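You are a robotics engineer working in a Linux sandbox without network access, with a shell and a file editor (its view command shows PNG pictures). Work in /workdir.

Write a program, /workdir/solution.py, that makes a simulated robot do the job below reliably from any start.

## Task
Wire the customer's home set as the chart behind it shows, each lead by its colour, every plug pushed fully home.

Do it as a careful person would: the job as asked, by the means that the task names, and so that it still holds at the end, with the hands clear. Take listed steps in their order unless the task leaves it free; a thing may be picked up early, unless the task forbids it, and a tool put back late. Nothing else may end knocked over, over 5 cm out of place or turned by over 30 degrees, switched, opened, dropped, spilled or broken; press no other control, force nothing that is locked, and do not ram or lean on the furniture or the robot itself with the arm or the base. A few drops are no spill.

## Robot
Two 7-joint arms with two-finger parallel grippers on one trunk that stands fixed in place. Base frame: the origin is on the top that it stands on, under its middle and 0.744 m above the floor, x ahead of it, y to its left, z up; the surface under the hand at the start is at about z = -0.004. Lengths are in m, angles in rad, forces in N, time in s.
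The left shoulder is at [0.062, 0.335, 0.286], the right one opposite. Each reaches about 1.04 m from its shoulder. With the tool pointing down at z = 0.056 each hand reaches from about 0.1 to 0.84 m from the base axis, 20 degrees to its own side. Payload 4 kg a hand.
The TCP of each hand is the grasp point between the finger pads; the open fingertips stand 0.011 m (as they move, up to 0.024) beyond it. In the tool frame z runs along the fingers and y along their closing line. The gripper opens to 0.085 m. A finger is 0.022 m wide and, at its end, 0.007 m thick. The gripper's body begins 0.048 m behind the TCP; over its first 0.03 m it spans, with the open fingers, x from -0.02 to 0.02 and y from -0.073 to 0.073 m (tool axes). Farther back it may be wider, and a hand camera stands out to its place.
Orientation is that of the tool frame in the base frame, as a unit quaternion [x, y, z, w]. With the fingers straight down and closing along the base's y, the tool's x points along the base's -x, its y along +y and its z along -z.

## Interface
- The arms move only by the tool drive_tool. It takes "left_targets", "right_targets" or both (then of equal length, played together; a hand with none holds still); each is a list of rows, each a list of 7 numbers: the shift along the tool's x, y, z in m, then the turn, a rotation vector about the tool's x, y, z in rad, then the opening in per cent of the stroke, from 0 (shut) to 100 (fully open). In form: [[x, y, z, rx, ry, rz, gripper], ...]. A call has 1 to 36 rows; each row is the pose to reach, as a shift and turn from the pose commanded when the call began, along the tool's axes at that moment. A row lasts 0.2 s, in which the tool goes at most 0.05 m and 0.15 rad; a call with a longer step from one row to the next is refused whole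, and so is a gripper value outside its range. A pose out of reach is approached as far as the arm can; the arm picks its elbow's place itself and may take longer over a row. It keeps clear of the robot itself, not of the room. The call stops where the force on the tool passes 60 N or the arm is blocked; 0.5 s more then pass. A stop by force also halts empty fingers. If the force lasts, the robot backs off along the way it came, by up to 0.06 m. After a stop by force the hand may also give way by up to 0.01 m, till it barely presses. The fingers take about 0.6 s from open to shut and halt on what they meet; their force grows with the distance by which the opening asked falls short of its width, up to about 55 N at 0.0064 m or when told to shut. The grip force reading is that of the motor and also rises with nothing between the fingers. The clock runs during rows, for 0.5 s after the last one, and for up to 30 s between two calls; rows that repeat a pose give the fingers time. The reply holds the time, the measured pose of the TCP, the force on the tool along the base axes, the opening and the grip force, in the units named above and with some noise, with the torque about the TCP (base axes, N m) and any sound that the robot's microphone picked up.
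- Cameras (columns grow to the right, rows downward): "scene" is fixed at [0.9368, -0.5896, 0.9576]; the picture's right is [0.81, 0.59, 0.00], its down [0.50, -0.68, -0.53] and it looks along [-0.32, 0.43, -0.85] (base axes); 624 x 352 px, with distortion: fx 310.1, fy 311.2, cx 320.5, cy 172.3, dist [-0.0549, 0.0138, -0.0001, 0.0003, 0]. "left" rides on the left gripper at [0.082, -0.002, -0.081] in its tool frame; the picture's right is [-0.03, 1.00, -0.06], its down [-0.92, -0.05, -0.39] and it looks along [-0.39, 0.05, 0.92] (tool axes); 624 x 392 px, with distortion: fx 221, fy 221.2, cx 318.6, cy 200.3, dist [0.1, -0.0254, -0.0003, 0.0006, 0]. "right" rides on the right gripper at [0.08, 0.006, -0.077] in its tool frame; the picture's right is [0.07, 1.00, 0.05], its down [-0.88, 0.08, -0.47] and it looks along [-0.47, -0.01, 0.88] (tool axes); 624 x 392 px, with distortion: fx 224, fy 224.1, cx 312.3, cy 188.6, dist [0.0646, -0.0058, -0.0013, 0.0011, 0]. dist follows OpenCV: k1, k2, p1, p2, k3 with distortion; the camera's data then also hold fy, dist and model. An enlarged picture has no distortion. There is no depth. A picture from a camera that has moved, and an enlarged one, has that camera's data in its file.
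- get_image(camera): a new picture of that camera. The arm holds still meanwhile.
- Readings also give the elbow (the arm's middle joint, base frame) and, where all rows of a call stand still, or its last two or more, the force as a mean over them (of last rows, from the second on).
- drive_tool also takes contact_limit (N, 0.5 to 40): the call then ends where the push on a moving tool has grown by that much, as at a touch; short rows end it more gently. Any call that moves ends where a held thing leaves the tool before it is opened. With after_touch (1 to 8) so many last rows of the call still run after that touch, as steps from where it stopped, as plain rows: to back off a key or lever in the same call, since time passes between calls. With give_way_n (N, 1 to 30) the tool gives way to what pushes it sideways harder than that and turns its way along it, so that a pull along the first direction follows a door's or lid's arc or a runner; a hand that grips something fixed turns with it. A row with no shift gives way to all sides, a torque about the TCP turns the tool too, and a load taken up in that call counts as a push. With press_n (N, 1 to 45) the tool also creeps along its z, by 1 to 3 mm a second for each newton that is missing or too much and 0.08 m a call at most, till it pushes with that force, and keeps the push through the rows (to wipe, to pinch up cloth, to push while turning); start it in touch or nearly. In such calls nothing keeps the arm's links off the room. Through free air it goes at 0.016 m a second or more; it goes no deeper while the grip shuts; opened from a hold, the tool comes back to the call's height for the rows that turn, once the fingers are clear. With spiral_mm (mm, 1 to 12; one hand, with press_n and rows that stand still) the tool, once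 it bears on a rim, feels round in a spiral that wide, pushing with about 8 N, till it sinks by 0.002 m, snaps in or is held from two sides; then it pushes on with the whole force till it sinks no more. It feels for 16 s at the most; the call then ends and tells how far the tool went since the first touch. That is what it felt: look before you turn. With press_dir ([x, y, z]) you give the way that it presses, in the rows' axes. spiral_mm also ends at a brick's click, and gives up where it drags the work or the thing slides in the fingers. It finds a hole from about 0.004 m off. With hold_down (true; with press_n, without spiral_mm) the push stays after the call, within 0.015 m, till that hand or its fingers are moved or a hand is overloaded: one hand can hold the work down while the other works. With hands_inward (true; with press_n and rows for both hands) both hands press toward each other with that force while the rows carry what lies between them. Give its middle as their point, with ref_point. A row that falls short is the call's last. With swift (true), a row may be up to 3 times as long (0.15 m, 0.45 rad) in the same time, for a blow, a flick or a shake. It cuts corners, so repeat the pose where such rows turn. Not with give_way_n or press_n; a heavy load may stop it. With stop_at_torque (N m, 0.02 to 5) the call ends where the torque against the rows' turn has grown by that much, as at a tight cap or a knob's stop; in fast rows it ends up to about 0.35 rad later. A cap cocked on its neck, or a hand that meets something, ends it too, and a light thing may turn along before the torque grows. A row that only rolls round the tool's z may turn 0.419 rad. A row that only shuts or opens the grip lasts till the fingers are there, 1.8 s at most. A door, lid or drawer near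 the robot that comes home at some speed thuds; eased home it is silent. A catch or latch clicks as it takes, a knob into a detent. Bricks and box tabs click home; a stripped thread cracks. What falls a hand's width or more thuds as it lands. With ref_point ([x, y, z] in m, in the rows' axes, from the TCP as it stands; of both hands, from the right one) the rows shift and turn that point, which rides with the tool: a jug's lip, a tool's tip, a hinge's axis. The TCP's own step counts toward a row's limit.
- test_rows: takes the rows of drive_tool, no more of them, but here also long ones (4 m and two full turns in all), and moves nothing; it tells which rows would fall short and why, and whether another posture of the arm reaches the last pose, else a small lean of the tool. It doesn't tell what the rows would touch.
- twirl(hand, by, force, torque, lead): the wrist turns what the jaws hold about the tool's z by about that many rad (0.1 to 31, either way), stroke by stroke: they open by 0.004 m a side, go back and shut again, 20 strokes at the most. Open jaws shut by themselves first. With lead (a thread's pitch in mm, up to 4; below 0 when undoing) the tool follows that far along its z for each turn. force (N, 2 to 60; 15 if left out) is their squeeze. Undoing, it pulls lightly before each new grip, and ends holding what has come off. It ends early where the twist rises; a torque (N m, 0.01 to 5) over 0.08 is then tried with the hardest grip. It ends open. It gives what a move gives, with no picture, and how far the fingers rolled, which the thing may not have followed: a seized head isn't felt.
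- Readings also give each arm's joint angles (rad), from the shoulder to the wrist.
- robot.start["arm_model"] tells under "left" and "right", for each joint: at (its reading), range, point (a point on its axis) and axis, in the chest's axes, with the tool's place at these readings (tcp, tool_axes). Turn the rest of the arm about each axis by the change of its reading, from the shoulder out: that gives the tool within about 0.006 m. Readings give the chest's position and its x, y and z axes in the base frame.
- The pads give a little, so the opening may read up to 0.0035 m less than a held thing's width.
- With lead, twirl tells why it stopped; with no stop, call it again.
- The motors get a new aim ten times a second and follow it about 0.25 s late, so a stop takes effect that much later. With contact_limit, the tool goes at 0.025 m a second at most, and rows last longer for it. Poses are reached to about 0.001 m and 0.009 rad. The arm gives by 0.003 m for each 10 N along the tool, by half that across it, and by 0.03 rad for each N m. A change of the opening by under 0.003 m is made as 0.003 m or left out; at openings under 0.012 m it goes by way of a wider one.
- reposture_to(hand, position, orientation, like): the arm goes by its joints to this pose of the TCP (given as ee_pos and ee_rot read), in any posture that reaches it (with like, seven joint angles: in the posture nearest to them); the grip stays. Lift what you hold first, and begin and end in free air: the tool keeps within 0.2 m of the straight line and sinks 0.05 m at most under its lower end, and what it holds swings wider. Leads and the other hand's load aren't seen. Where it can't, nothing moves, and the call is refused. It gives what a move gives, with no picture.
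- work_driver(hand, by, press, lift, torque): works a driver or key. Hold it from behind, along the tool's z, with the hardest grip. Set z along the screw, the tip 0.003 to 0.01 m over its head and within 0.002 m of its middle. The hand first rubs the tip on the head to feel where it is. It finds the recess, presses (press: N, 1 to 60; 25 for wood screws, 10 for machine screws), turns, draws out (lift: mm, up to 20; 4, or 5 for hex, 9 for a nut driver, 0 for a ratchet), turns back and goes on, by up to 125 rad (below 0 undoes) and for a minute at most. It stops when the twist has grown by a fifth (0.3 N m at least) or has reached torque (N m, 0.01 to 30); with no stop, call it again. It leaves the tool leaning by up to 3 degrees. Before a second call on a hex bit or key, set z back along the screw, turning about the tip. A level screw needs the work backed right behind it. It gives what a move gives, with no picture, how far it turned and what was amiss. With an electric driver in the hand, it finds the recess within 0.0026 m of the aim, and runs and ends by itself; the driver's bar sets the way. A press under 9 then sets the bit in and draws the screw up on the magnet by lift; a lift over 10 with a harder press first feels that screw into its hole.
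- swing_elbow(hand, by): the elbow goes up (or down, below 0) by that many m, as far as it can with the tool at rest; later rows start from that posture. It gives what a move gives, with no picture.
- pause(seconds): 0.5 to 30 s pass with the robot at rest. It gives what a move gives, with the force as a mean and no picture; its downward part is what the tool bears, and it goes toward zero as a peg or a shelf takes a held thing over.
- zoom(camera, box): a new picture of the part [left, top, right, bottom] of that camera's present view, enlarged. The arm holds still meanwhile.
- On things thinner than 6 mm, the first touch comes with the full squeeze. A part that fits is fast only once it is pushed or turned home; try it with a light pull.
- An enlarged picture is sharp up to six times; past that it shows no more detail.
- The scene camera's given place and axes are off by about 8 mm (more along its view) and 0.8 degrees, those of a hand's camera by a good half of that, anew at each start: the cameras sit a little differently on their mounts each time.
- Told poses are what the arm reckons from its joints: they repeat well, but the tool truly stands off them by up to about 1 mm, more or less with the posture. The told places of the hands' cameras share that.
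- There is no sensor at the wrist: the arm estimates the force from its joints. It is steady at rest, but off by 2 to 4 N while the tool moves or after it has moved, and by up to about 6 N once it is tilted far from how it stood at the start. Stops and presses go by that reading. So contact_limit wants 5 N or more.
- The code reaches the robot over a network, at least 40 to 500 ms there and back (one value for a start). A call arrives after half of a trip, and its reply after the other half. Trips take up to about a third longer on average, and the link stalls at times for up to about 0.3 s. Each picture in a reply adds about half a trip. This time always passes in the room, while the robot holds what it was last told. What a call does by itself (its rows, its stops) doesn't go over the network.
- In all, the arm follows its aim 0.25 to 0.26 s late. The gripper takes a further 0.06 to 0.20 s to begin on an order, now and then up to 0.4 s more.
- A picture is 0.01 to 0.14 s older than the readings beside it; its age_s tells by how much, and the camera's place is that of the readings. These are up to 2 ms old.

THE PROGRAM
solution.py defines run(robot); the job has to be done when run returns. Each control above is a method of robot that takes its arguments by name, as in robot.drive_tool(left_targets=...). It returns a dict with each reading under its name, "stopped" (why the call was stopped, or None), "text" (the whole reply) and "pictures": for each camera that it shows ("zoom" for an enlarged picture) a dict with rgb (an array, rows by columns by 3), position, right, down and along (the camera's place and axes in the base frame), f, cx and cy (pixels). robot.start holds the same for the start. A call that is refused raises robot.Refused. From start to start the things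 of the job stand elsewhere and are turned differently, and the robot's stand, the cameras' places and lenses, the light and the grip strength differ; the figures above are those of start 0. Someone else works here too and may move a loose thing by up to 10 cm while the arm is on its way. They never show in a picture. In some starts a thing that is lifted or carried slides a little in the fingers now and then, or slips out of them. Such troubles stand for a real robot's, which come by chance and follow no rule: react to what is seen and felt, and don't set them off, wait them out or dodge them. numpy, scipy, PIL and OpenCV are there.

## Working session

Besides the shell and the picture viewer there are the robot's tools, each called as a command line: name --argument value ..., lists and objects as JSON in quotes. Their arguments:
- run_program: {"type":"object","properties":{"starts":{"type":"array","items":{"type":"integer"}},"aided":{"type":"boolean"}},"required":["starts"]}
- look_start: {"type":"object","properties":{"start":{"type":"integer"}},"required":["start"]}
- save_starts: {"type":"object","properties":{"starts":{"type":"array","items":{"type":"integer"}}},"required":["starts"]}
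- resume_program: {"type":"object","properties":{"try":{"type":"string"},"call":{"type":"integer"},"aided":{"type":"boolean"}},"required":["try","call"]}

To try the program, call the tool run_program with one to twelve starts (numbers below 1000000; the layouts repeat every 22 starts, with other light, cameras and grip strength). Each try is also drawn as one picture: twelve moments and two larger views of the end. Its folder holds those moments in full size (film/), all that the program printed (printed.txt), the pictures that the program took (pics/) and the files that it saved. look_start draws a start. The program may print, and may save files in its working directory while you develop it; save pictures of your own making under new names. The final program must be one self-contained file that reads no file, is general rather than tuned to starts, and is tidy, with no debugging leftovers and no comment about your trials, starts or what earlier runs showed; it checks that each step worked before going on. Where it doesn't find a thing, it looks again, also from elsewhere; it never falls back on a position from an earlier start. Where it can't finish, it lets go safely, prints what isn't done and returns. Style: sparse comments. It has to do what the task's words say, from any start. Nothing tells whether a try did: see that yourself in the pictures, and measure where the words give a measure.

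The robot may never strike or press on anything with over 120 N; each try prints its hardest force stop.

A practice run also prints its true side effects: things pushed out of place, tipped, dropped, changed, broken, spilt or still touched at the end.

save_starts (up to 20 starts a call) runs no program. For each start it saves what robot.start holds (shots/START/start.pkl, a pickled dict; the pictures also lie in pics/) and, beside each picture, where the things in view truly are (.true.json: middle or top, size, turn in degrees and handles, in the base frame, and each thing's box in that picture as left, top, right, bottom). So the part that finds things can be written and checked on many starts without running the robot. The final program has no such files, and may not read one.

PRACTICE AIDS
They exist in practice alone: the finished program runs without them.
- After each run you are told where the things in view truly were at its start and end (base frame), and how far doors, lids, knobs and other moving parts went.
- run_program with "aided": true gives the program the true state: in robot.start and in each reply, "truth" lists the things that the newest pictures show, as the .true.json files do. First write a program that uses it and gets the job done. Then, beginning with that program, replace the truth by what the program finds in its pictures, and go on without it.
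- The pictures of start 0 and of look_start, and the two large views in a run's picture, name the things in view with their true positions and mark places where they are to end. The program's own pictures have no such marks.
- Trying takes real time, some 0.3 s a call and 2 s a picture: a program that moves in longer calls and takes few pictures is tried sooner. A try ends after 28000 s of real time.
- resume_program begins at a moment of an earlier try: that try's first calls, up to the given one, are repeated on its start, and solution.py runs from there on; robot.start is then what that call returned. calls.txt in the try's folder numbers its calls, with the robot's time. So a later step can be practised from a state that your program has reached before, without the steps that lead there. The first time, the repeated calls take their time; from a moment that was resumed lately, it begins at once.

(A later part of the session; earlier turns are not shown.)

```bash
cd /workdir && cat src/j_job.py | head -520
```

```text
# The job

LOOKOUTS = ((0.44, 0, 0.49, 0, 0.25), (0.4, 0.03, 0.48, -0.7, 0.2), (0.48, 0.05, 0.47, -1.35, 0.15),
            (0.58, 0.02, 0.45, -1.0, 0.25), (0.57, 0, 0.45, 0, 0.2), (0.58, -0.02, 0.45, 1.0, 0.25),
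            (0.5, -0.04, 0.47, 1.4, 0.15))
HOVER, LEAD_IN, CATCH = 0.062, 0.018, 0.0043
ROUNDS = 50


class Job:
    def __init__(self, robot):
        self.readings = dict(robot.start)
        self.arms = [Arm(robot, name, self.readings) for name in ("left", "right")]
        self.wall = self.bench = self.spare = self.floor = self.agenda = None
        self.loose, self.setbacks, self.phantoms = {}, [], []
        self.tries = collections.Counter()
        self.chance = np.random.default_rng(0)

    # Getting about

    def rest_pose(self, arm, out=0.2, z=0.3):
        along = (0.42 * arm.side - self.wall.point(out, 0, 0)[1]) / self.wall.along[1]
        return hand_pose(self.wall.point(out, along, z), 0, 0.3)

    def route(self, arm, pose):
        """Takes the empty hand to a pose: straight if it can, else high over the devices."""
        bench, opening = self.bench, max(arm.opening, float(arm.read("grip_width")))
        if bench.clears(steps([arm.pose, pose], 0.3), opening).all():
            with contextlib.suppress(OutOfReach):
                return arm.travel(pose)
        ends = [bench.local(end[:3]) for end in (arm.pose, pose)]
        arm.travel(*(hand_pose(bench.point(min(out, 0.03), along, 0.23), 0, 0.25) for out, along, _ in ends), pose)

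    def rest(self, arm):
        if np.linalg.norm(arm.pose - self.rest_pose(arm)) > 0.05:
            self.route(arm, self.rest_pose(arm))

    def go(self, arm, pose):
        self.rest(self.arms[arm is self.arms[0]])
        self.route(arm, pose)

    def nearer_arm(self, point):
        return self.arms[int(point[1] < 0)]

    def arm_for(self, socket):
        return max(self.arms, key=lambda arm: (socket in arm.sockets, arm is self.nearer_arm(socket.centre)))

    def vantage(self, arm, point, spread=(np.zeros(3),), tilts=(0.1, 0.2, 0.3, 0.42)):
        """Poses near a point, as far out and as upright as the arm easily manages."""
        arm.opening = 0.085
        for rise, back, tilt in itertools.product((0, 0.02, 0.05), np.arange(0, 0.2, 0.015), tilts):
            middle = point + rise * UP - back * self.wall.normal
            poses = [hand_pose(middle + shift, self.wall.heading, tilt + 3 * rise) for shift in spread]
            if arm.slack(poses).min() > 0.004 and self.bench.clears(poses, arm.opening).all():
                return poses
        raise OutOfReach(f"the {arm.name} arm cannot look there")

    def ease_up(self, arm, pose):
        """Raises the hand gently, shedding a lead that has caught on a finger."""
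        for shake in (0.02, -0.04, 0.05, -0.06):
            with contextlib.suppress(Trouble):
                return arm.travel(pose, pace=0.5, contact_limit=7)
            if not self.readings["stopped"]:
                return
            note("caught", force=arm.read("force"))
            across = level(arm.pose[5] + np.pi / 2)
            aside = np.copysign(shake, arm.read("force") @ across if shake > 0 else -arm.read("force") @ across)
            slack = shifted(arm.pose, aside / 2 * across - 0.2 * self.bench.local(arm.pose[:3])[2] * UP)
            if self.bench.clears([slack], arm.opening)[0]:
                with contextlib.suppress(Trouble):
                    arm.travel(slack, pace=0.3, contact_limit=7)
        raise Trouble(f"the {arm.name} hand is caught")

    def let_go(self, arm):
        if arm.opening == 0:
            arm.grip(max(float(arm.read("grip_width")) + 0.007, 0.012))
        height = self.bench.local(arm.pose[:3])[2]
        if height < 0.08:
            across = axes_of(arm.pose)[:, 1]
            self.ease_up(arm, shifted(arm.pose, (0.095 - height) * unit(UP - across[2] * across)))

    def withdraw(self, arm):
        self.let_go(arm)
        _, along, height = self.bench.local(arm.pose[:3])
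        if height < 0.2:
            self.ease_up(arm, *self.vantage(arm, self.bench.point(0.08, max(along, -0.05), 0.22)))

    # Finding things

    def orient(self):
        """Looks about from above the partition to calibrate the cameras and find the set."""
        arms, lanes, views = self.arms, (0.15, -0.37), ([], [])
        move_both(arms, [hand_pose([*a.pose[:2], max(0.425, a.pose[2])], a.pose[5]) for a in arms])
        move_both(arms, [hand_pose([*a.pose[:2], 0.5], a.pose[5], tilt, 0.0) for a, tilt in zip(arms, (0.35, 0.21))])
        for arm, lane in zip(arms, lanes):
            pose = hand_pose([0.44, lane, 0.49], 0, 0.25)
            arm.reposture(pose, arm.postures(pose[None])[0][0, 7])
        for sway in (0, -0.05, 0.05):
            for x, y, z, heading, tilt in LOOKOUTS:
                move_both(arms, [hand_pose([x, lane + y + sway, z], heading, tilt, 0.0) for lane in lanes])
                for arm, seen in zip(arms, views):
                    seen.append(arm.look())
            with contextlib.suppress(Trouble):
                (arms[0].mount, left), (arms[1].mount, right) = map(calibrate, views)
                cloud = np.vstack([left, right])
                self.wall = arms[0].wall = arms[1].wall = Wall(cloud, views[0] + views[1])
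                self.bench = Bench(self.wall, cloud)
                break
        else:
            raise Trouble("the set and its chart were not found")
        move_both(arms, [hand_pose([0.52, 0.42 * arm.side, 0.5], 0, 0.25) for arm in arms])
        for arm in arms:
            arm.travel(self.rest_pose(arm, 0.13, 0.47), self.rest_pose(arm))
        return views[0] + views[1]

    def map_sockets(self):
        bench, sightings = self.bench, {arm: [] for arm in self.arms}
        for offset, height in ((0, 0.115), (0.028, 0.1), (0.014, 0.13)):
            for arm in self.arms:
                for along in np.arange(-0.04 - offset, bench.length + 0.09 + 3 * offset, 0.056)[::-arm.side]:
                    face = bench.point(0, along, SOCKET_HEIGHT)
                    if arm.serves(face, 0.05):
                        with contextlib.suppress(OutOfReach):
                            self.go(arm, *self.vantage(arm, bench.point(0.085, along, height)))
                            view = arm.look(face, 0.24)
                            sightings[arm] += [(view, *blob) for blob in socket_blobs(view, face, bench.heading)]
            sockets = locate_sockets(sum(sightings.values(), []), bench)
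            if sorted(s.shape for s in sockets) == sorted(2 * [kind.socket for kind in KINDS.values()]):
                break
        else:
            raise Trouble(f"found {len(sockets)} sockets, which do not match the leads")
        bench.align(sockets)
        for arm, seen in sightings.items():
            arm.cast = colour_cast([view for view, *_ in seen], bench) if seen else 0.0
            for socket in (socket for socket in sockets if arm.serves(socket.centre)):
                places = [on_level(view.eye, place, socket.centre[2]) for view, _, place in seen]
                places = [place for place in places if np.linalg.norm(place - socket.centre) < 0.004]
                arm.sockets[socket] = np.median(places or [socket.centre], 0)

    def read_wiring(self, views):
        bench = self.bench
        for heading in (1.2, -1.2, 0):
            with contextlib.suppress(Trouble):
                return read_chart(views, self.wall, bench.sockets)
            for along in np.linspace(0, bench.length, 6):
                pose = hand_pose(bench.point(-0.04, along, 0.36), heading, 0.2, 0.0)
                self.go(self.nearer_arm(pose), pose)
                views.append(self.nearer_arm(pose).look())
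        return read_chart(views, self.wall, bench.sockets)

    def open_sockets(self, colour=None):
        return [s for s in self.bench.sockets if not s.filled and colour in (None, s.colour)]

    def doubt(self, plug, records=None):
        """How often something has gone wrong with a plug in this place."""
        return sum(other.colour == plug.colour and np.linalg.norm(other.middle - plug.middle) < 0.02
                   for other in (self.setbacks if records is None else records))

    def cable_end(self, views, plug):
        """A stand-in for the unseen plug at the other end of this plug's cable."""
        before, *_, end = self.bench.spot(follow_cable(nearest_view(views, [plug]), self.bench, plug)[-5:])
        return self.bench.lying(plug.colour, 2 * end - before, np.arctan2(*(before - end)[1::-1]))

    def survey(self):
        """Finds a loose plug for each open socket; a lead's left end belongs in its left socket."""
        bench, views, self.loose = self.bench, [], {}
        out, aside = self.chance.uniform((0.06, -0.04), (0.1, 0.04))
        first = min(self.arms, key=lambda arm: arm.pose[2])
        for along in aside + np.linspace(0.02, bench.length, 4)[::-first.side]:
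            arm = self.nearer_arm(bench.point(out, along))
            self.go(arm, *self.vantage(arm, bench.point(out, along, 0.24), tilts=(0.28, 0.42)))
            views.append(arm.look(bench.point(0.14, along), 0.56))
        colours = [colour for colour in COLOURS if self.open_sockets(colour)]
        plugs = distinct([plug for view in views for colour in colours for plug in find_plugs(view, bench, colour)])
        for plug in plugs:
            plug.score -= 0.12 * self.doubt(plug, self.phantoms) + 0.12 * (bench.local(plug.middle)[0] < 0.006)
        for colour in colours:
            sockets = self.open_sockets(colour)
            ends = [plug for plug in bench.plugged() + distinct(plugs) if plug.colour == colour]
            ends = [plug for plug in ends if np.linalg.norm(plug.tail - ends[0].tail) < CABLE_LENGTH]
            if len(ends) == 1:
                ends.append(self.cable_end(views, ends[0]))
            ends = ends[2 - len(sockets):2]
            left = sum(level(plug.heading + np.pi / 2) for plug in ends) + 0.5 * bench.along
            self.loose.update(zip(sockets, sorted(ends, key=lambda plug: plug.place([0.1, 0, 0]) @ left)))
        self.floor = Floor(bench, views, self.loose)

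    def close_views(self, arm, spot):
        """Looks at a spot on the table from three sides."""
        bench, views = self.bench, []
        out, along, _ = bench.local(spot + self.chance.uniform(-0.012, 0.012, 3))
        spread = [-0.045 * bench.along, 0.045 * bench.along, 0.04 * bench.normal]
        for pose in self.vantage(arm, bench.point(max(out - 0.08, 0.01), max(along, -0.05), 0.11), spread):
            self.go(arm, pose)
            views.append(arm.look(spot, 0.2))
        return views

    def seat(self, arm, socket, gap=0.0):
        """The plug as it sits `gap` short of home, by this arm's own sight of the socket."""
        centre = arm.sockets[socket] + gap * self.bench.normal
        return Plug(socket.colour, np.r_[centre, self.bench.heading, 0, 0, np.median(self.bench.sizes)])

    def check(self, arm, socket):
        """Looks whether a socket holds its plug, and how far short of home."""
        seat = self.seat(arm, socket)
        self.go(arm, *self.vantage(arm, seat.place([0.045, self.chance.uniform(-0.01, 0.01), 0.08])))
        view = arm.look(seat.middle, 0.12)
        seen = max((fit_plug(self.seat(arm, socket, gap), [view], self.bench, GUIDED, 0.002) for gap in (0, CATCH)),
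                   key=lambda plug: plug.score)
        socket.gap, aside, _ = (seen.state[:3] - seat.state[:3]) @ seat.axes
        socket.filled = seen.score > LEAST_SCORE and abs(aside) < 0.002
        socket.home, socket.tugged = socket.home and socket.filled and socket.gap < 0.0022, False
        note("seated", score=seen.score, off=np.r_[socket.gap, aside], plug=seen, socket=self.bench.sockets.index(socket))

    # Planning

    def can_insert(self, arm, grasps, socket, leeway=0.0):
        before, home = ([grasp.closed().hand_for(self.seat(arm, socket, gap)) for grasp in grasps]
                        for gap in (LEAD_IN, 2 * leeway))
        return (arm.slack(before) > -leeway) & self.bench.clears(home)

    def pushing_grasps(self, arm, socket):
        """The grasps in which an arm can push home a plug that stands in a socket, best first."""
        plug, grasps = self.seat(arm, socket, socket.gap), []
        for tilt, behind in itertools.product((0.08, 0.15, 0.21, 0.26, 0.3), (0.018, 0.022, 0.026)):
            pose = hand_pose(plug.place([behind - 0.016 * tilt, 0, 0.016]), plug.heading, tilt)
            grasps.append(Grasp(pose, plug, plug.kind.body[1], plug.kind.body[1] + 0.006, True))
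        return list(itertools.compress(grasps, self.can_insert(arm, grasps, socket)))

    def share_out(self):
        """Leaves a socket that only one arm can fill to that arm."""
        for socket, (arm, other) in itertools.product(self.bench.sockets, itertools.permutations(self.arms)):
            if socket in arm.sockets and socket in other.sockets:
                if self.pushing_grasps(other, socket) and not self.pushing_grasps(arm, socket):
                    del arm.sockets[socket]

    def handiness(self, arm, plugs, fills=True):
        """How well an arm gets at these plugs: under 1 not at all, over 4 to plug them straight in."""
        def poses(tilt, bearings):
            return [hand_pose(p.place([0.02, 0, 0.02]) - 0.02 * tilt * level(bearing), bearing, tilt)
                    for p, bearing in zip(plugs, bearings)]

        square = np.array([plug.heading for plug in plugs])
        askew = square + wrap(self.bench.heading - square).clip(-0.6, 0.6)
        outward = [np.arctan2(*(plug.middle - arm.shoulder)[1::-1]) for plug in plugs]
        trials = [poses(0, askew), poses(0.13, askew), poses(0.26, askew), poses(0.5, square), poses(0.55, outward)]
        slack = np.array([arm.slack(trial) for trial in trials])
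        direct = ((slack[:3] > 0) & [self.bench.clears(trial, 0.026) for trial in trials[:3]]).any(0)
        direct &= (np.abs(askew) < WIDEST_TURN) & fills
        worth = (slack[2:] > 0).sum(0) + 4.2 * direct + 15 * slack[1].clip(-0.01, 0.02)
        return np.where([arm.serves(plug.middle, 0.03) for plug in plugs], worth, -9)

    def spare_places(self):
        """In each lane along the row, the places at which the arms best take up a plug, and their handiness."""
        def handiness(arm, places):
            return self.handiness(arm, [bench.lying("white", spot, bench.heading) for spot in bench.spot(places)])

        bench, places = self.bench, []
        lanes = 1j * np.arange(-0.1, bench.length + 0.1, 0.02)
        for arm in self.arms:
            served = lanes[arm.serves(bench.spot(0.065 + lanes).T)]
            outs = [np.where(handiness(arm, out + 0.01 + served) > 4, out, 0.035) for out in (0.05, 0.065)]
            places += list(np.max(outs, 0) + served)
        places = np.unique(places)
        return places, [handiness(arm, places) * arm.serves(bench.spot(places).T) for arm in self.arms]

    def choose(self):
        """The next move: the socket whose plug it is, the arm, the plug's next place, and whether it goes in."""
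< truncated lines 269-283 >
...   number, goal = plan[0]
        note("plan", plan=[(n, places[g], states[n, g] == PLUGGED) for n, g in plan], cost=self.agenda.cost, covers=self.floor.covers, links=self.floor.links)
        worth = now[:, number] + 5 * reached[:, goal] + self.chance.uniform(0, 2 * self.doubt(plugs[number]), 2)
        return sockets[number], self.arms[np.argmax(worth)], places[goal], states[number, goal] == PLUGGED

    def far_mate(self, socket):
        """The plug at the lead's other end, if that lies out of reach."""
        mate = self.agenda.mates[self.bench.sockets.index(socket)]
        return self.loose.get(self.bench.sockets[mate]) if self.agenda.remote[mate] else None

    def plan_grasp(self, arm, socket, plug, spot, views, plugging=False):
        """The best grasp within reach near a spot; a square one only if it can go on to the socket."""
        others = [other for other in [*self.loose.values(), *self.bench.plugged()]
                  if np.linalg.norm(other.middle - plug.middle) > (0.01 if other.score else 0.03)]
        relief = Relief(self.bench, spot, plug, views, others)
        note("inspected", plug=plug, others=others, table=self.bench.table, spot=spot)
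        doubt = self.doubt(plug) + self.tries[socket] // 3
        sites = [*cable_sites(relief, spot), *(plug_sites(plug) if np.allclose(spot, plug.tail) else ())]
        grasps = list(possible_grasps(plug, sites, relief, lambda: self.chance.uniform(0, 0.8 * min(doubt, 3))))
        grasps = ([g for g in grasps if g.square and plugging]
                  + [replace(g, square=False, cost=g.cost + 1.5 / (1 + doubt)) for g in grasps])
        grasps.sort(key=lambda grasp: grasp.cost)
        for first in range(0, len(grasps), 80):
            batch = grasps[first:first + 80]
            slack = arm.slack([grasp.pose for grasp in batch])
            for i in np.argsort([grasp.cost for grasp in batch] - 50 * slack.clip(0, 0.005)):
                grasp = batch[i]
                if (slack[i] > 0 and self.bench.clears([grasp.pose], grasp.opening)[0]
                        and arm.spans(grasp.pose, shifted(grasp.pose, HOVER * UP))
                        and (not grasp.square or self.can_insert(arm, [grasp], socket)[0])):
                    return grasp
        raise OutOfReach("the fingers cannot get at it")

    def plan_haul(self, socket, plug):
        """An arm and a grasp on the nearest free stretch of the cable of a plug that cannot be taken itself."""
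        points = self.floor.strands[socket][13:-18]
        headings = np.arctan2(*np.gradient(points, axis=0).T[1::-1])
        stand_ins = [self.bench.lying(plug.colour, *where) for where in zip(points, headings)]
        reach = np.array([self.handiness(arm, stand_ins, False) for arm in self.arms])
        costs = np.interp(STRIDE * np.arange(len(points)), (0, 0.12, 0.3), (0, 0.12, 1)) + 0.04 * self.floor.crowding(plug.colour, self.bench.place(points))
        costs += np.interp(reach.max(0), (0, 1, 2), (2, 0.08, 0))
        best = np.argmin(costs + self.chance.uniform(0, 0.05 * self.doubt(plug), len(points)))
        arm, spot = self.arms[np.argmax(reach[:, best])], points[best]
        note("haul", spot=spot, distance=0.03 + STRIDE * best)
        return arm, self.plan_grasp(arm, socket, plug, spot, self.close_views(arm, spot))

    def resting_pose(self, arm, grasp, socket, place):
        """The hand's pose for laying a plug down near a place, free and handy for plugging in."""
        bench, plug, agenda = self.bench, grasp.plug, self.agenda
        number, tip = bench.sockets.index(socket), grasp.tip
        mate = agenda.places[agenda.mates[number]]
        along, trail = bench.local(tip)[1], np.linalg.norm((plug.middle - tip)[:2])
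        hauling = trail > 0.065
        lanes = np.arange(min(along, place.imag) - 0.09, max(along, place.imag) + 0.1, 0.012)
        spots = grid(bench.point(0, 0), bench.normal, np.arange(0.04, 0.17, 0.015), bench.along, lanes).reshape(-1, 3)
        toppling = plug.on_side and grasp.width > 2 * CABLE
        swing = wrap(bench.heading - plug.heading)
        stances = [*itertools.product((0, swing / 2, 0.9 * swing), (0.1, 0.22, 0.4))]
        if toppling:
            stances += itertools.product((swing - 1.5, swing + 1.5), (0.6, 0.7, 0.8))
        poses, goals, costs = [], [], []
        for swing, tilt in stances:
            heading = np.clip(grasp.pose[5] + swing, -WIDEST_TURN, WIDEST_TURN)
            held = replace(grasp, pose=hand_pose(np.zeros(3), heading, tilt, bench.heading))
            axes, laid = axes_of(held.pose), grasp.plug_at(held.pose)
            lowest = min(max(laid.lowest, held.tip[2] - 0.012), (hand_points(round(grasp.width + 0.008, 3)) @ axes[2]).min())
            for spot in spots:
                if hauling:
                    behind = (plug.middle + 0.25 * (spot - tip) - spot) * (1 - UP)
                    dragged = spot + unit(behind) * min(np.linalg.norm(behind), trail)
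                    goals.append(bench.lying(plug.colour, dragged, np.arctan2(-behind[1], -behind[0])))
                    pull = np.linalg.norm((plug.middle - spot)[:2]) - trail
                    cost = 30 * max(np.linalg.norm(spot - tip) - 0.09, 0) + 40 * max(0.05 - pull, 0)
                else:
                    goals.append(bench.lying(plug.colour, spot + laid.middle - held.tip, laid.heading))
                    cost = 0.3 * abs(laid.state[4]) + (20 if toppling else 0.3) * abs(np.sin(laid.state[5]))
                    cost += over(0.025, np.linalg.norm(goals[-1].middle - plug.middle), 0.02)
                taut = abs(bench.place(spot) - mate) + trail - 0.33
                poses.append(shifted(held.pose, spot - held.tip * (1 - UP) + (0.001 - lowest) * UP))
                costs.append(cost + 30 * max(taut, 0) + 0.8 * (1 - np.cos(goals[-1].heading - bench.heading)))
        poses, places = np.array(poses), bench.place(np.array([goal.middle for goal in goals]))
        costs += 40 * np.maximum(min(place.real, 0.05) - places.real, 0)
        costs += 10 * np.abs((places - place).real) + (4 if hauling else 12) * np.abs((places - place).imag)
        astray = between(np.delete(agenda.places[agenda.numbers], number), place, places).sum(1)
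        costs += self.floor.crowding(plug.colour, places)
        costs += (0.15 if hauling else 1) * (TANGLE * astray + agenda.strain(number, places - mate, 1))
        costs += self.chance.uniform(0, 0.15 * self.tries[socket], len(costs))
        costs += 9 * ~bench.holds(np.array([goal.middle for goal in goals]))
        for batch in np.array_split(np.argsort(costs), len(costs) // 250 + 1):
            batch = batch[arm.serves(poses[batch].T, 0.03) & bench.clears(poses[batch], grasp.opening)
                          & (arm.slack(poses[batch]) > 0.001)]
            if len(batch):
                handiness = np.max([self.handiness(other, [goals[i] for i in batch], socket in other.sockets)
                                    for other in self.arms], 0)
                for best in batch[np.argsort(costs[batch] - 0.3 * handiness)[:12]]:
                    if arm.spans(self.aloft(grasp, poses[best]), poses[best]):
                        note("goal", goal=goals[best])
                        return poses[best]
        raise OutOfReach("there is no better place for it")

    # Handling

    def take(self, arm, grasp, onward, push=None):
        """Closes the fingers on a plug, once a last look shows it still in its place."""
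        plug = grasp.plug
        arm.opening = grasp.opening + 0.02
        self.go(arm, shifted(grasp.pose, HOVER * UP))
        arm.get_ready(grasp.pose, onward, push=push)
        view = arm.look(plug.middle, 0.13)
        again = fit_plug(plug, [view], self.bench, LYING, 0.002)
        shift = np.linalg.norm((again.middle - plug.middle)[:2])
        note("hover", score=again.score, shift=(again.middle - plug.middle) @ plug.axes)
        if (np.linalg.norm(grasp.tip - plug.middle) < 0.045 and view.hand_mask()[plug.mask(view)].mean() < 0.4
                and (again.score < 0.35 * plug.score or again.score > 0.6 and shift > 0.003)):
            raise Trouble("it has moved")
        arm.opening = grasp.opening
        if not arm.move(shifted(grasp.pose, 0.018 * UP), pace=0.3, contact_limit=7):
            arm.move(grasp.pose, pace=0.06, contact_limit=6)
        if self.readings["stopped"]:
            note("touch", short=arm.pose[2] - grasp.pose[2])
            if arm.pose[2] - grasp.pose[2] > 0.004:
                raise Trouble("the fingers met something")
        width = arm.grip(0)
        note("grip", width=width, wanted=grasp.width, off=arm.pose - grasp.pose)
        widest = grasp.width + 0.0032 if np.linalg.norm(grasp.tip - plug.tail) > 0.02 else max(grasp.width + 0.0032, 0.009)
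        if grasp.width > 0.012 and abs(width - plug.kind.body[2]) < 0.0007:
            plug.state[5], grasp.square = np.pi / 2, False
        elif abs(np.sin(2 * plug.state[5])) > 0.5 and grasp.width + 0.0013 < width < np.hypot(*plug.kind.body[1:]):
            grasp.square = False
        elif not 0.0008 < width < widest or grasp.square and abs(width + 0.0002 - grasp.width) > 0.0013:
            raise Trouble(f"the fingers closed to {width:.4f} m")
        if grasp.square and plug.kind.socket != "round":
            self.bench.rescale((width + 0.0002) / grasp.width)
        grasp.pose, grasp.width = arm.pose, width
        if width > 0.01 and np.linalg.norm(grasp.tip - plug.middle) < 0.03:
            grasp.plug = grasp.closed().plug

    def holds_well(self, arm, grasp, socket):
        """Looks how far along the plug the fingers hold it, and whether it can go in that way."""
        plug = grasp.plug
        seen = fit_plug(plug, [arm.look(plug.middle, 0.1)], self.bench, GUIDED)
        slid = (seen.middle - plug.middle) @ plug.axes[:, 0]
        note("inhand", score=seen.score, off=slid)
        if seen.score > LEAST_SCORE and abs(slid) > 0.001:
            plug.state[:3] += slid * plug.axes[:, 0]
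        return self.can_insert(arm, [grasp], socket, 0.001)[0]

    def aloft(self, grasp, pose):
        """The pose above this one at which the plug is over the others and clear of the devices."""
        out = self.bench.local(grasp.plug_at(pose).state[:3])[0]
        back = np.clip(LEAD_IN - out, 0, LEAD_IN) * self.bench.normal
        return shifted(pose, back + (0.08 - self.bench.local(pose[:3])[2]) * UP)

    def tow(self, arm, far):
        """Draws in the far plug at the other end of the held one's lead, by lifting the lead high."""
        start, (out, along, _) = arm.pose, self.bench.local(arm.pose[:3])
        back = self.bench.local(far.middle)[0] - 0.26 - out
        high = np.r_[self.bench.point(out, along, 0.32), start[3:]]
        try:
            arm.travel(high, shifted(high, back * self.bench.normal), pace=0.5, contact_limit=12)
            note("tow", height=self.bench.local(arm.pose[:3])[2], seen=arm.look() and 0)
        finally:
            arm.travel(np.r_[start[:2], arm.pose[2:]], start, pace=0.5)

    def carry(self, arm, grasp, goal, far=None):
        """Takes the held plug to a goal, sliding it out first from beneath plugs that are in."""
        bench, plug = self.bench, grasp.plug
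        start = grasp.pose
        if any(np.linalg.norm((other.middle - plug.middle)[:2]) < 0.05 for other in bench.plugged()):
            back = np.clip(0.055 - bench.local(plug.state[:3])[0], 0, 0.035)
            with contextlib.suppress(Trouble):
                arm.travel(shifted(start, back * bench.normal + 0.008 * UP), pace=0.2, contact_limit=8)
            start = arm.pose
        for last in (False, True):
            try:
                if bench.local(arm.pose[:3])[2] < 0.07:
                    arm.travel(self.aloft(grasp, arm.pose), pace=0.3, contact_limit=12)
                arm.travel(self.aloft(grasp, goal), pace=0.5, contact_limit=12)
                break
            except Trouble:
                note("snag")
                for socket in bench.sockets:
                    socket.tugged |= socket.filled and abs(bench.local(socket.centre)[1] - bench.local(arm.pose[:3])[1]) < 0.15
                if last or arm.read("grip_width") < grasp.width / 2:
                    with contextlib.suppress(Trouble):
                        arm.travel(np.r_[start[:2], arm.pose[2], start[3:]], pace=0.5, contact_limit=12)
                    raise
        if far:
            self.tow(arm, far)
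        if arm.read("grip_width") < min(grasp.width, 0.012) / 2:
            raise Trouble("it slipped from the fingers")
        arm.get_ready(goal)
        arm.move(goal, pace=0.12, contact_limit=8)

    def put_down(self, arm, grasp):
        out, _, height = self.bench.local(grasp.plug_at(arm.pose).state[:3])
        down = shifted(arm.pose, (0.007 - height) * UP)
        for pose in (shifted(down, max(least - out, 0) * self.bench.normal) for least in (0.04, LEAD_IN)):
            if arm.follow(arm.joints[None], pose)[1][0] > ARM_MARGIN:
                arm.move(pose, pace=0.12, contact_limit=7)
                break

    def press(self, arm, grasp, socket):
        """Pushes the held plug harder and harder until it snaps in; tells whether it entered."""
        normal, aim = self.bench.normal, grasp.hand_for(self.seat(arm, socket, CATCH))
        outside = grasp.plug.kind.nose[0] - 0.0022
        phase = np.linspace(0, 2 * np.pi, 17)[:, None]
        rocking = np.c_[np.zeros((17, 3)), 0.012 * np.sin(2 * phase) * self.bench.along + 0.012 * np.sin(phase) * UP]

        def push(force, rock=False):
            nonlocal aim
            held = grasp.plug_at(arm.pose)
            held.state[3:6] = self.bench.heading, 0, 0
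            wanted = grasp.hand_for(held) - arm.give(force * normal)
            path = steps([arm.pose, arm.pose + wanted - aim], 0.06)
            roomy = over(arm.room(arm.joints[None])[0], 1.5 * ARM_MARGIN, ARM_MARGIN)
            stopped = arm.drive(path + (list(path[-1] + roomy * rocking) if rock else 2 * path[-1:]))
            aim = arm.pose if stopped else wanted
            gap = (grasp.plug_at(arm.pose).state[:3] - arm.sockets[socket]) @ normal
            note("push", gap=gap, force=arm.read("force") @ normal, snapped=arm.snapped, asked=force)
            return gap

        arm.snapped = False
        if arm.move(aim, pace=0.05):
            aim = arm.pose
        for force in (10, 16, 22, 28, 36, 46):
            gap = push(force, rock=force > 30)
            if arm.snapped or gap < -0.0015 or force > 10 and gap > outside:
                break
        if arm.snapped:
            push(np.clip(force, 16, 28))
        push(0)
        socket.home = arm.snapped
        return arm.snapped or gap < outside

    def insert(self, arm, grasp, socket):
        if self.readings["stopped"] or abs(arm.read("grip_width") - grasp.width) > 0.001:
            raise Trouble("it did not get to the socket")
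```

```bash
cd /workdir && sed -n 266,286p src/j_job.py; echo ......; sed -n 518,650p src/j_job.py
```

```text
    def choose(self):
        """The next move: the socket whose plug it is, the arm, the plug's next place, and whether it goes in."""
        bench, sockets, (spare, handy) = self.bench, self.bench.sockets, self.spare
        plugs = [self.loose.get(socket) or bench.seated(socket) for socket in sockets]
        places = np.r_[bench.place(np.array([plug.middle for plug in [*plugs, *map(bench.seated, sockets)]])), spare]
        fills = np.array([[socket in arm.sockets for socket in sockets] for arm in self.arms])
        now = np.array([self.handiness(arm, plugs, own) for arm, own in zip(self.arms, fills)])
        loose = np.array([socket in self.loose for socket in sockets])
        states = np.c_[np.diag(np.where(loose, now.max(0) > 4, PLUGGED)), PLUGGED * np.eye(len(sockets), dtype=int),
                       fills.T @ (np.array(handy) > 4)]
        now = np.where(now >= np.minimum(now.max(0) - 0.2, 1.5), now, -9)
        reached = np.c_[now > -9, fills, np.array(handy) > 2.5]
        tries = np.array([self.tries[socket] for socket in sockets])
        self.agenda = Agenda(sockets, self.floor, places, states, reached.T @ reached, now.max(0) < 0.5, 0.15 * tries ** 2)
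        reluctance = [0.1 * self.doubt(plug) + 0.5 * (not plug.score) for plug in plugs] + 0.1 * tries
        plan = self.agenda.plan(np.minimum(reluctance, 0.9))
        number, goal = plan[0]
        note("plan", plan=[(n, places[g], states[n, g] == PLUGGED) for n, g in plan], cost=self.agenda.cost, covers=self.floor.covers, links=self.floor.links)
        worth = now[:, number] + 5 * reached[:, goal] + self.chance.uniform(0, 2 * self.doubt(plugs[number]), 2)
        return sockets[number], self.arms[np.argmax(worth)], places[goal], states[number, goal] == PLUGGED
......
    def insert(self, arm, grasp, socket):
        if self.readings["stopped"] or abs(arm.read("grip_width") - grasp.width) > 0.001:
            raise Trouble("it did not get to the socket")
        note("before", plug=grasp.plug_at(arm.pose), socket=arm.sockets[socket])
        for rise in (0, 0.0012, -0.0012, 0.0024, -0.0024):
            trial = replace(grasp, pose=shifted(grasp.pose, rise * UP))
            arm.move(trial.hand_for(self.seat(arm, socket, LEAD_IN - 0.003)), pace=0.1)
            if self.press(arm, trial, socket):
                return
        raise Trouble("it does not enter the socket")

    def attempt(self, socket, arm, place, plugging):
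        """Plugs a plug in, or lays it where that can be done later."""
        plug, grasp = self.loose[socket], None
        note("attempt", arm=arm.name, plug=plug, socket=self.bench.sockets.index(socket), free=plugging, place=place)
        if self.doubt(plug) % 3 < 2:
            views = self.close_views(arm, plug.place([0.03, 0, 0]))
            seen = locate_plug(plug, views, self.bench)
            note("fitted", plug=seen)
            if seen.score > LEAST_SCORE:
                plug = seen
                plug.settle(self.bench.table, np.mean([view.eye for view in views], 0))
                with contextlib.suppress(OutOfReach):
                    grasp = self.plan_grasp(arm, socket, plug, plug.tail, views, plugging and socket in arm.sockets)
            elif plug.score:
                self.phantoms.append(plug)
                raise Trouble("it is not where it seemed to be")
        if grasp is None or grasp.cost > 4 and not self.doubt(plug):
            arm, grasp = self.plan_haul(socket, plug)
        note("grasp", grasp=grasp)
        self.take(arm, grasp, self.aloft(grasp, grasp.pose))
        grasp.square = grasp.square and self.holds_well(arm, grasp, socket)
        try:
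            self.carry(arm, grasp, grasp.hand_for(self.seat(arm, socket, LEAD_IN)) if grasp.square
                       else self.resting_pose(arm, grasp, socket, place), self.far_mate(socket))
            if grasp.square:
                self.insert(arm, grasp, socket)
                socket.filled = True
        except Trouble:
            self.put_down(arm, grasp)
            raise
        finally:
            self.let_go(arm)
            if grasp.square:
                self.check(arm, socket)

    def push_home(self, socket):
        """Takes a plug that stands proud of its socket in a deep grip and pushes it again."""
        arm = self.arm_for(socket)
        note("again", socket=self.bench.sockets.index(socket))
        socket.pushes += 1
        grasps = self.pushing_grasps(arm, socket)
        if not grasps:
            raise OutOfReach("the plug cannot be pushed again")
        grasp = grasps[0]
        try:
            self.take(arm, grasp, grasp.hand_for(self.seat(arm, socket)), push=self.bench.normal)
            self.press(arm, grasp, socket)
        finally:
            self.let_go(arm)
            self.check(arm, socket)
        socket.home |= socket.filled and socket.gap < 0.0015

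    def step(self):
        """Does the next thing; tells whether all is done."""
        for arm in self.arms:
            self.withdraw(arm)
        sockets = self.bench.sockets
        for socket in sockets:
            if socket.tugged:
                self.check(self.arm_for(socket), socket)
        proud = [s for s in sockets if s.filled and not s.home and s.pushes < 4]
        if proud:
            self.push_home(proud[0])
        elif self.open_sockets():
            self.survey()
            note("survey", plugs=list(self.loose.values()), numbers=[sockets.index(s) for s in self.loose], missing=len(self.open_sockets()) - sum(p.score > 0 for p in self.loose.values()), filled=[s.filled for s in sockets])
            if self.loose:
                socket, *move = self.choose()
                try:
                    self.attempt(socket, *move)
                except Trouble:
                    self.setbacks.append(self.loose[socket])
                    raise
                finally:
                    self.tries[socket] = 0 if socket.filled else self.tries[socket] + 1
        else:
            note("final")
            for socket in sockets:
                self.check(self.arm_for(socket), socket)
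            return all(socket.home or socket.filled and socket.pushes >= 4 for socket in sockets)
        return False

    def wire(self):
        views = self.orient()
        self.map_sockets()
        for socket, colour in zip(self.bench.sockets, self.read_wiring(views)):
            socket.colour = colour
        note("mapped", bench=self.bench, wall=self.wall, mounts={a.name: a.mount for a in self.arms}, sockets={a.name: list(a.sockets.values()) for a in self.arms})
        self.plug_all()

    def plug_all(self):
        self.share_out()
        self.spare = self.spare_places()
        for _ in range(ROUNDS):
            try:
                if self.step():
                    break
            except Exception as trouble:
                note("trouble", why=str(trouble), error=trouble)


def run(robot):
    job = Job(robot)
    try:
        job.wire()
    except Trouble as trouble:
        print(f"The set is not wired: {trouble}.")
    if job.bench:
        for arm in job.arms:
            with contextlib.suppress(Trouble, robot.Refused):
                job.withdraw(arm)
                job.rest(arm)
        for number, socket in enumerate(job.bench.sockets, 1):
            if not socket.home:
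                print(f"Not done: the {socket.colour} plug is not home in socket {number}.")
```

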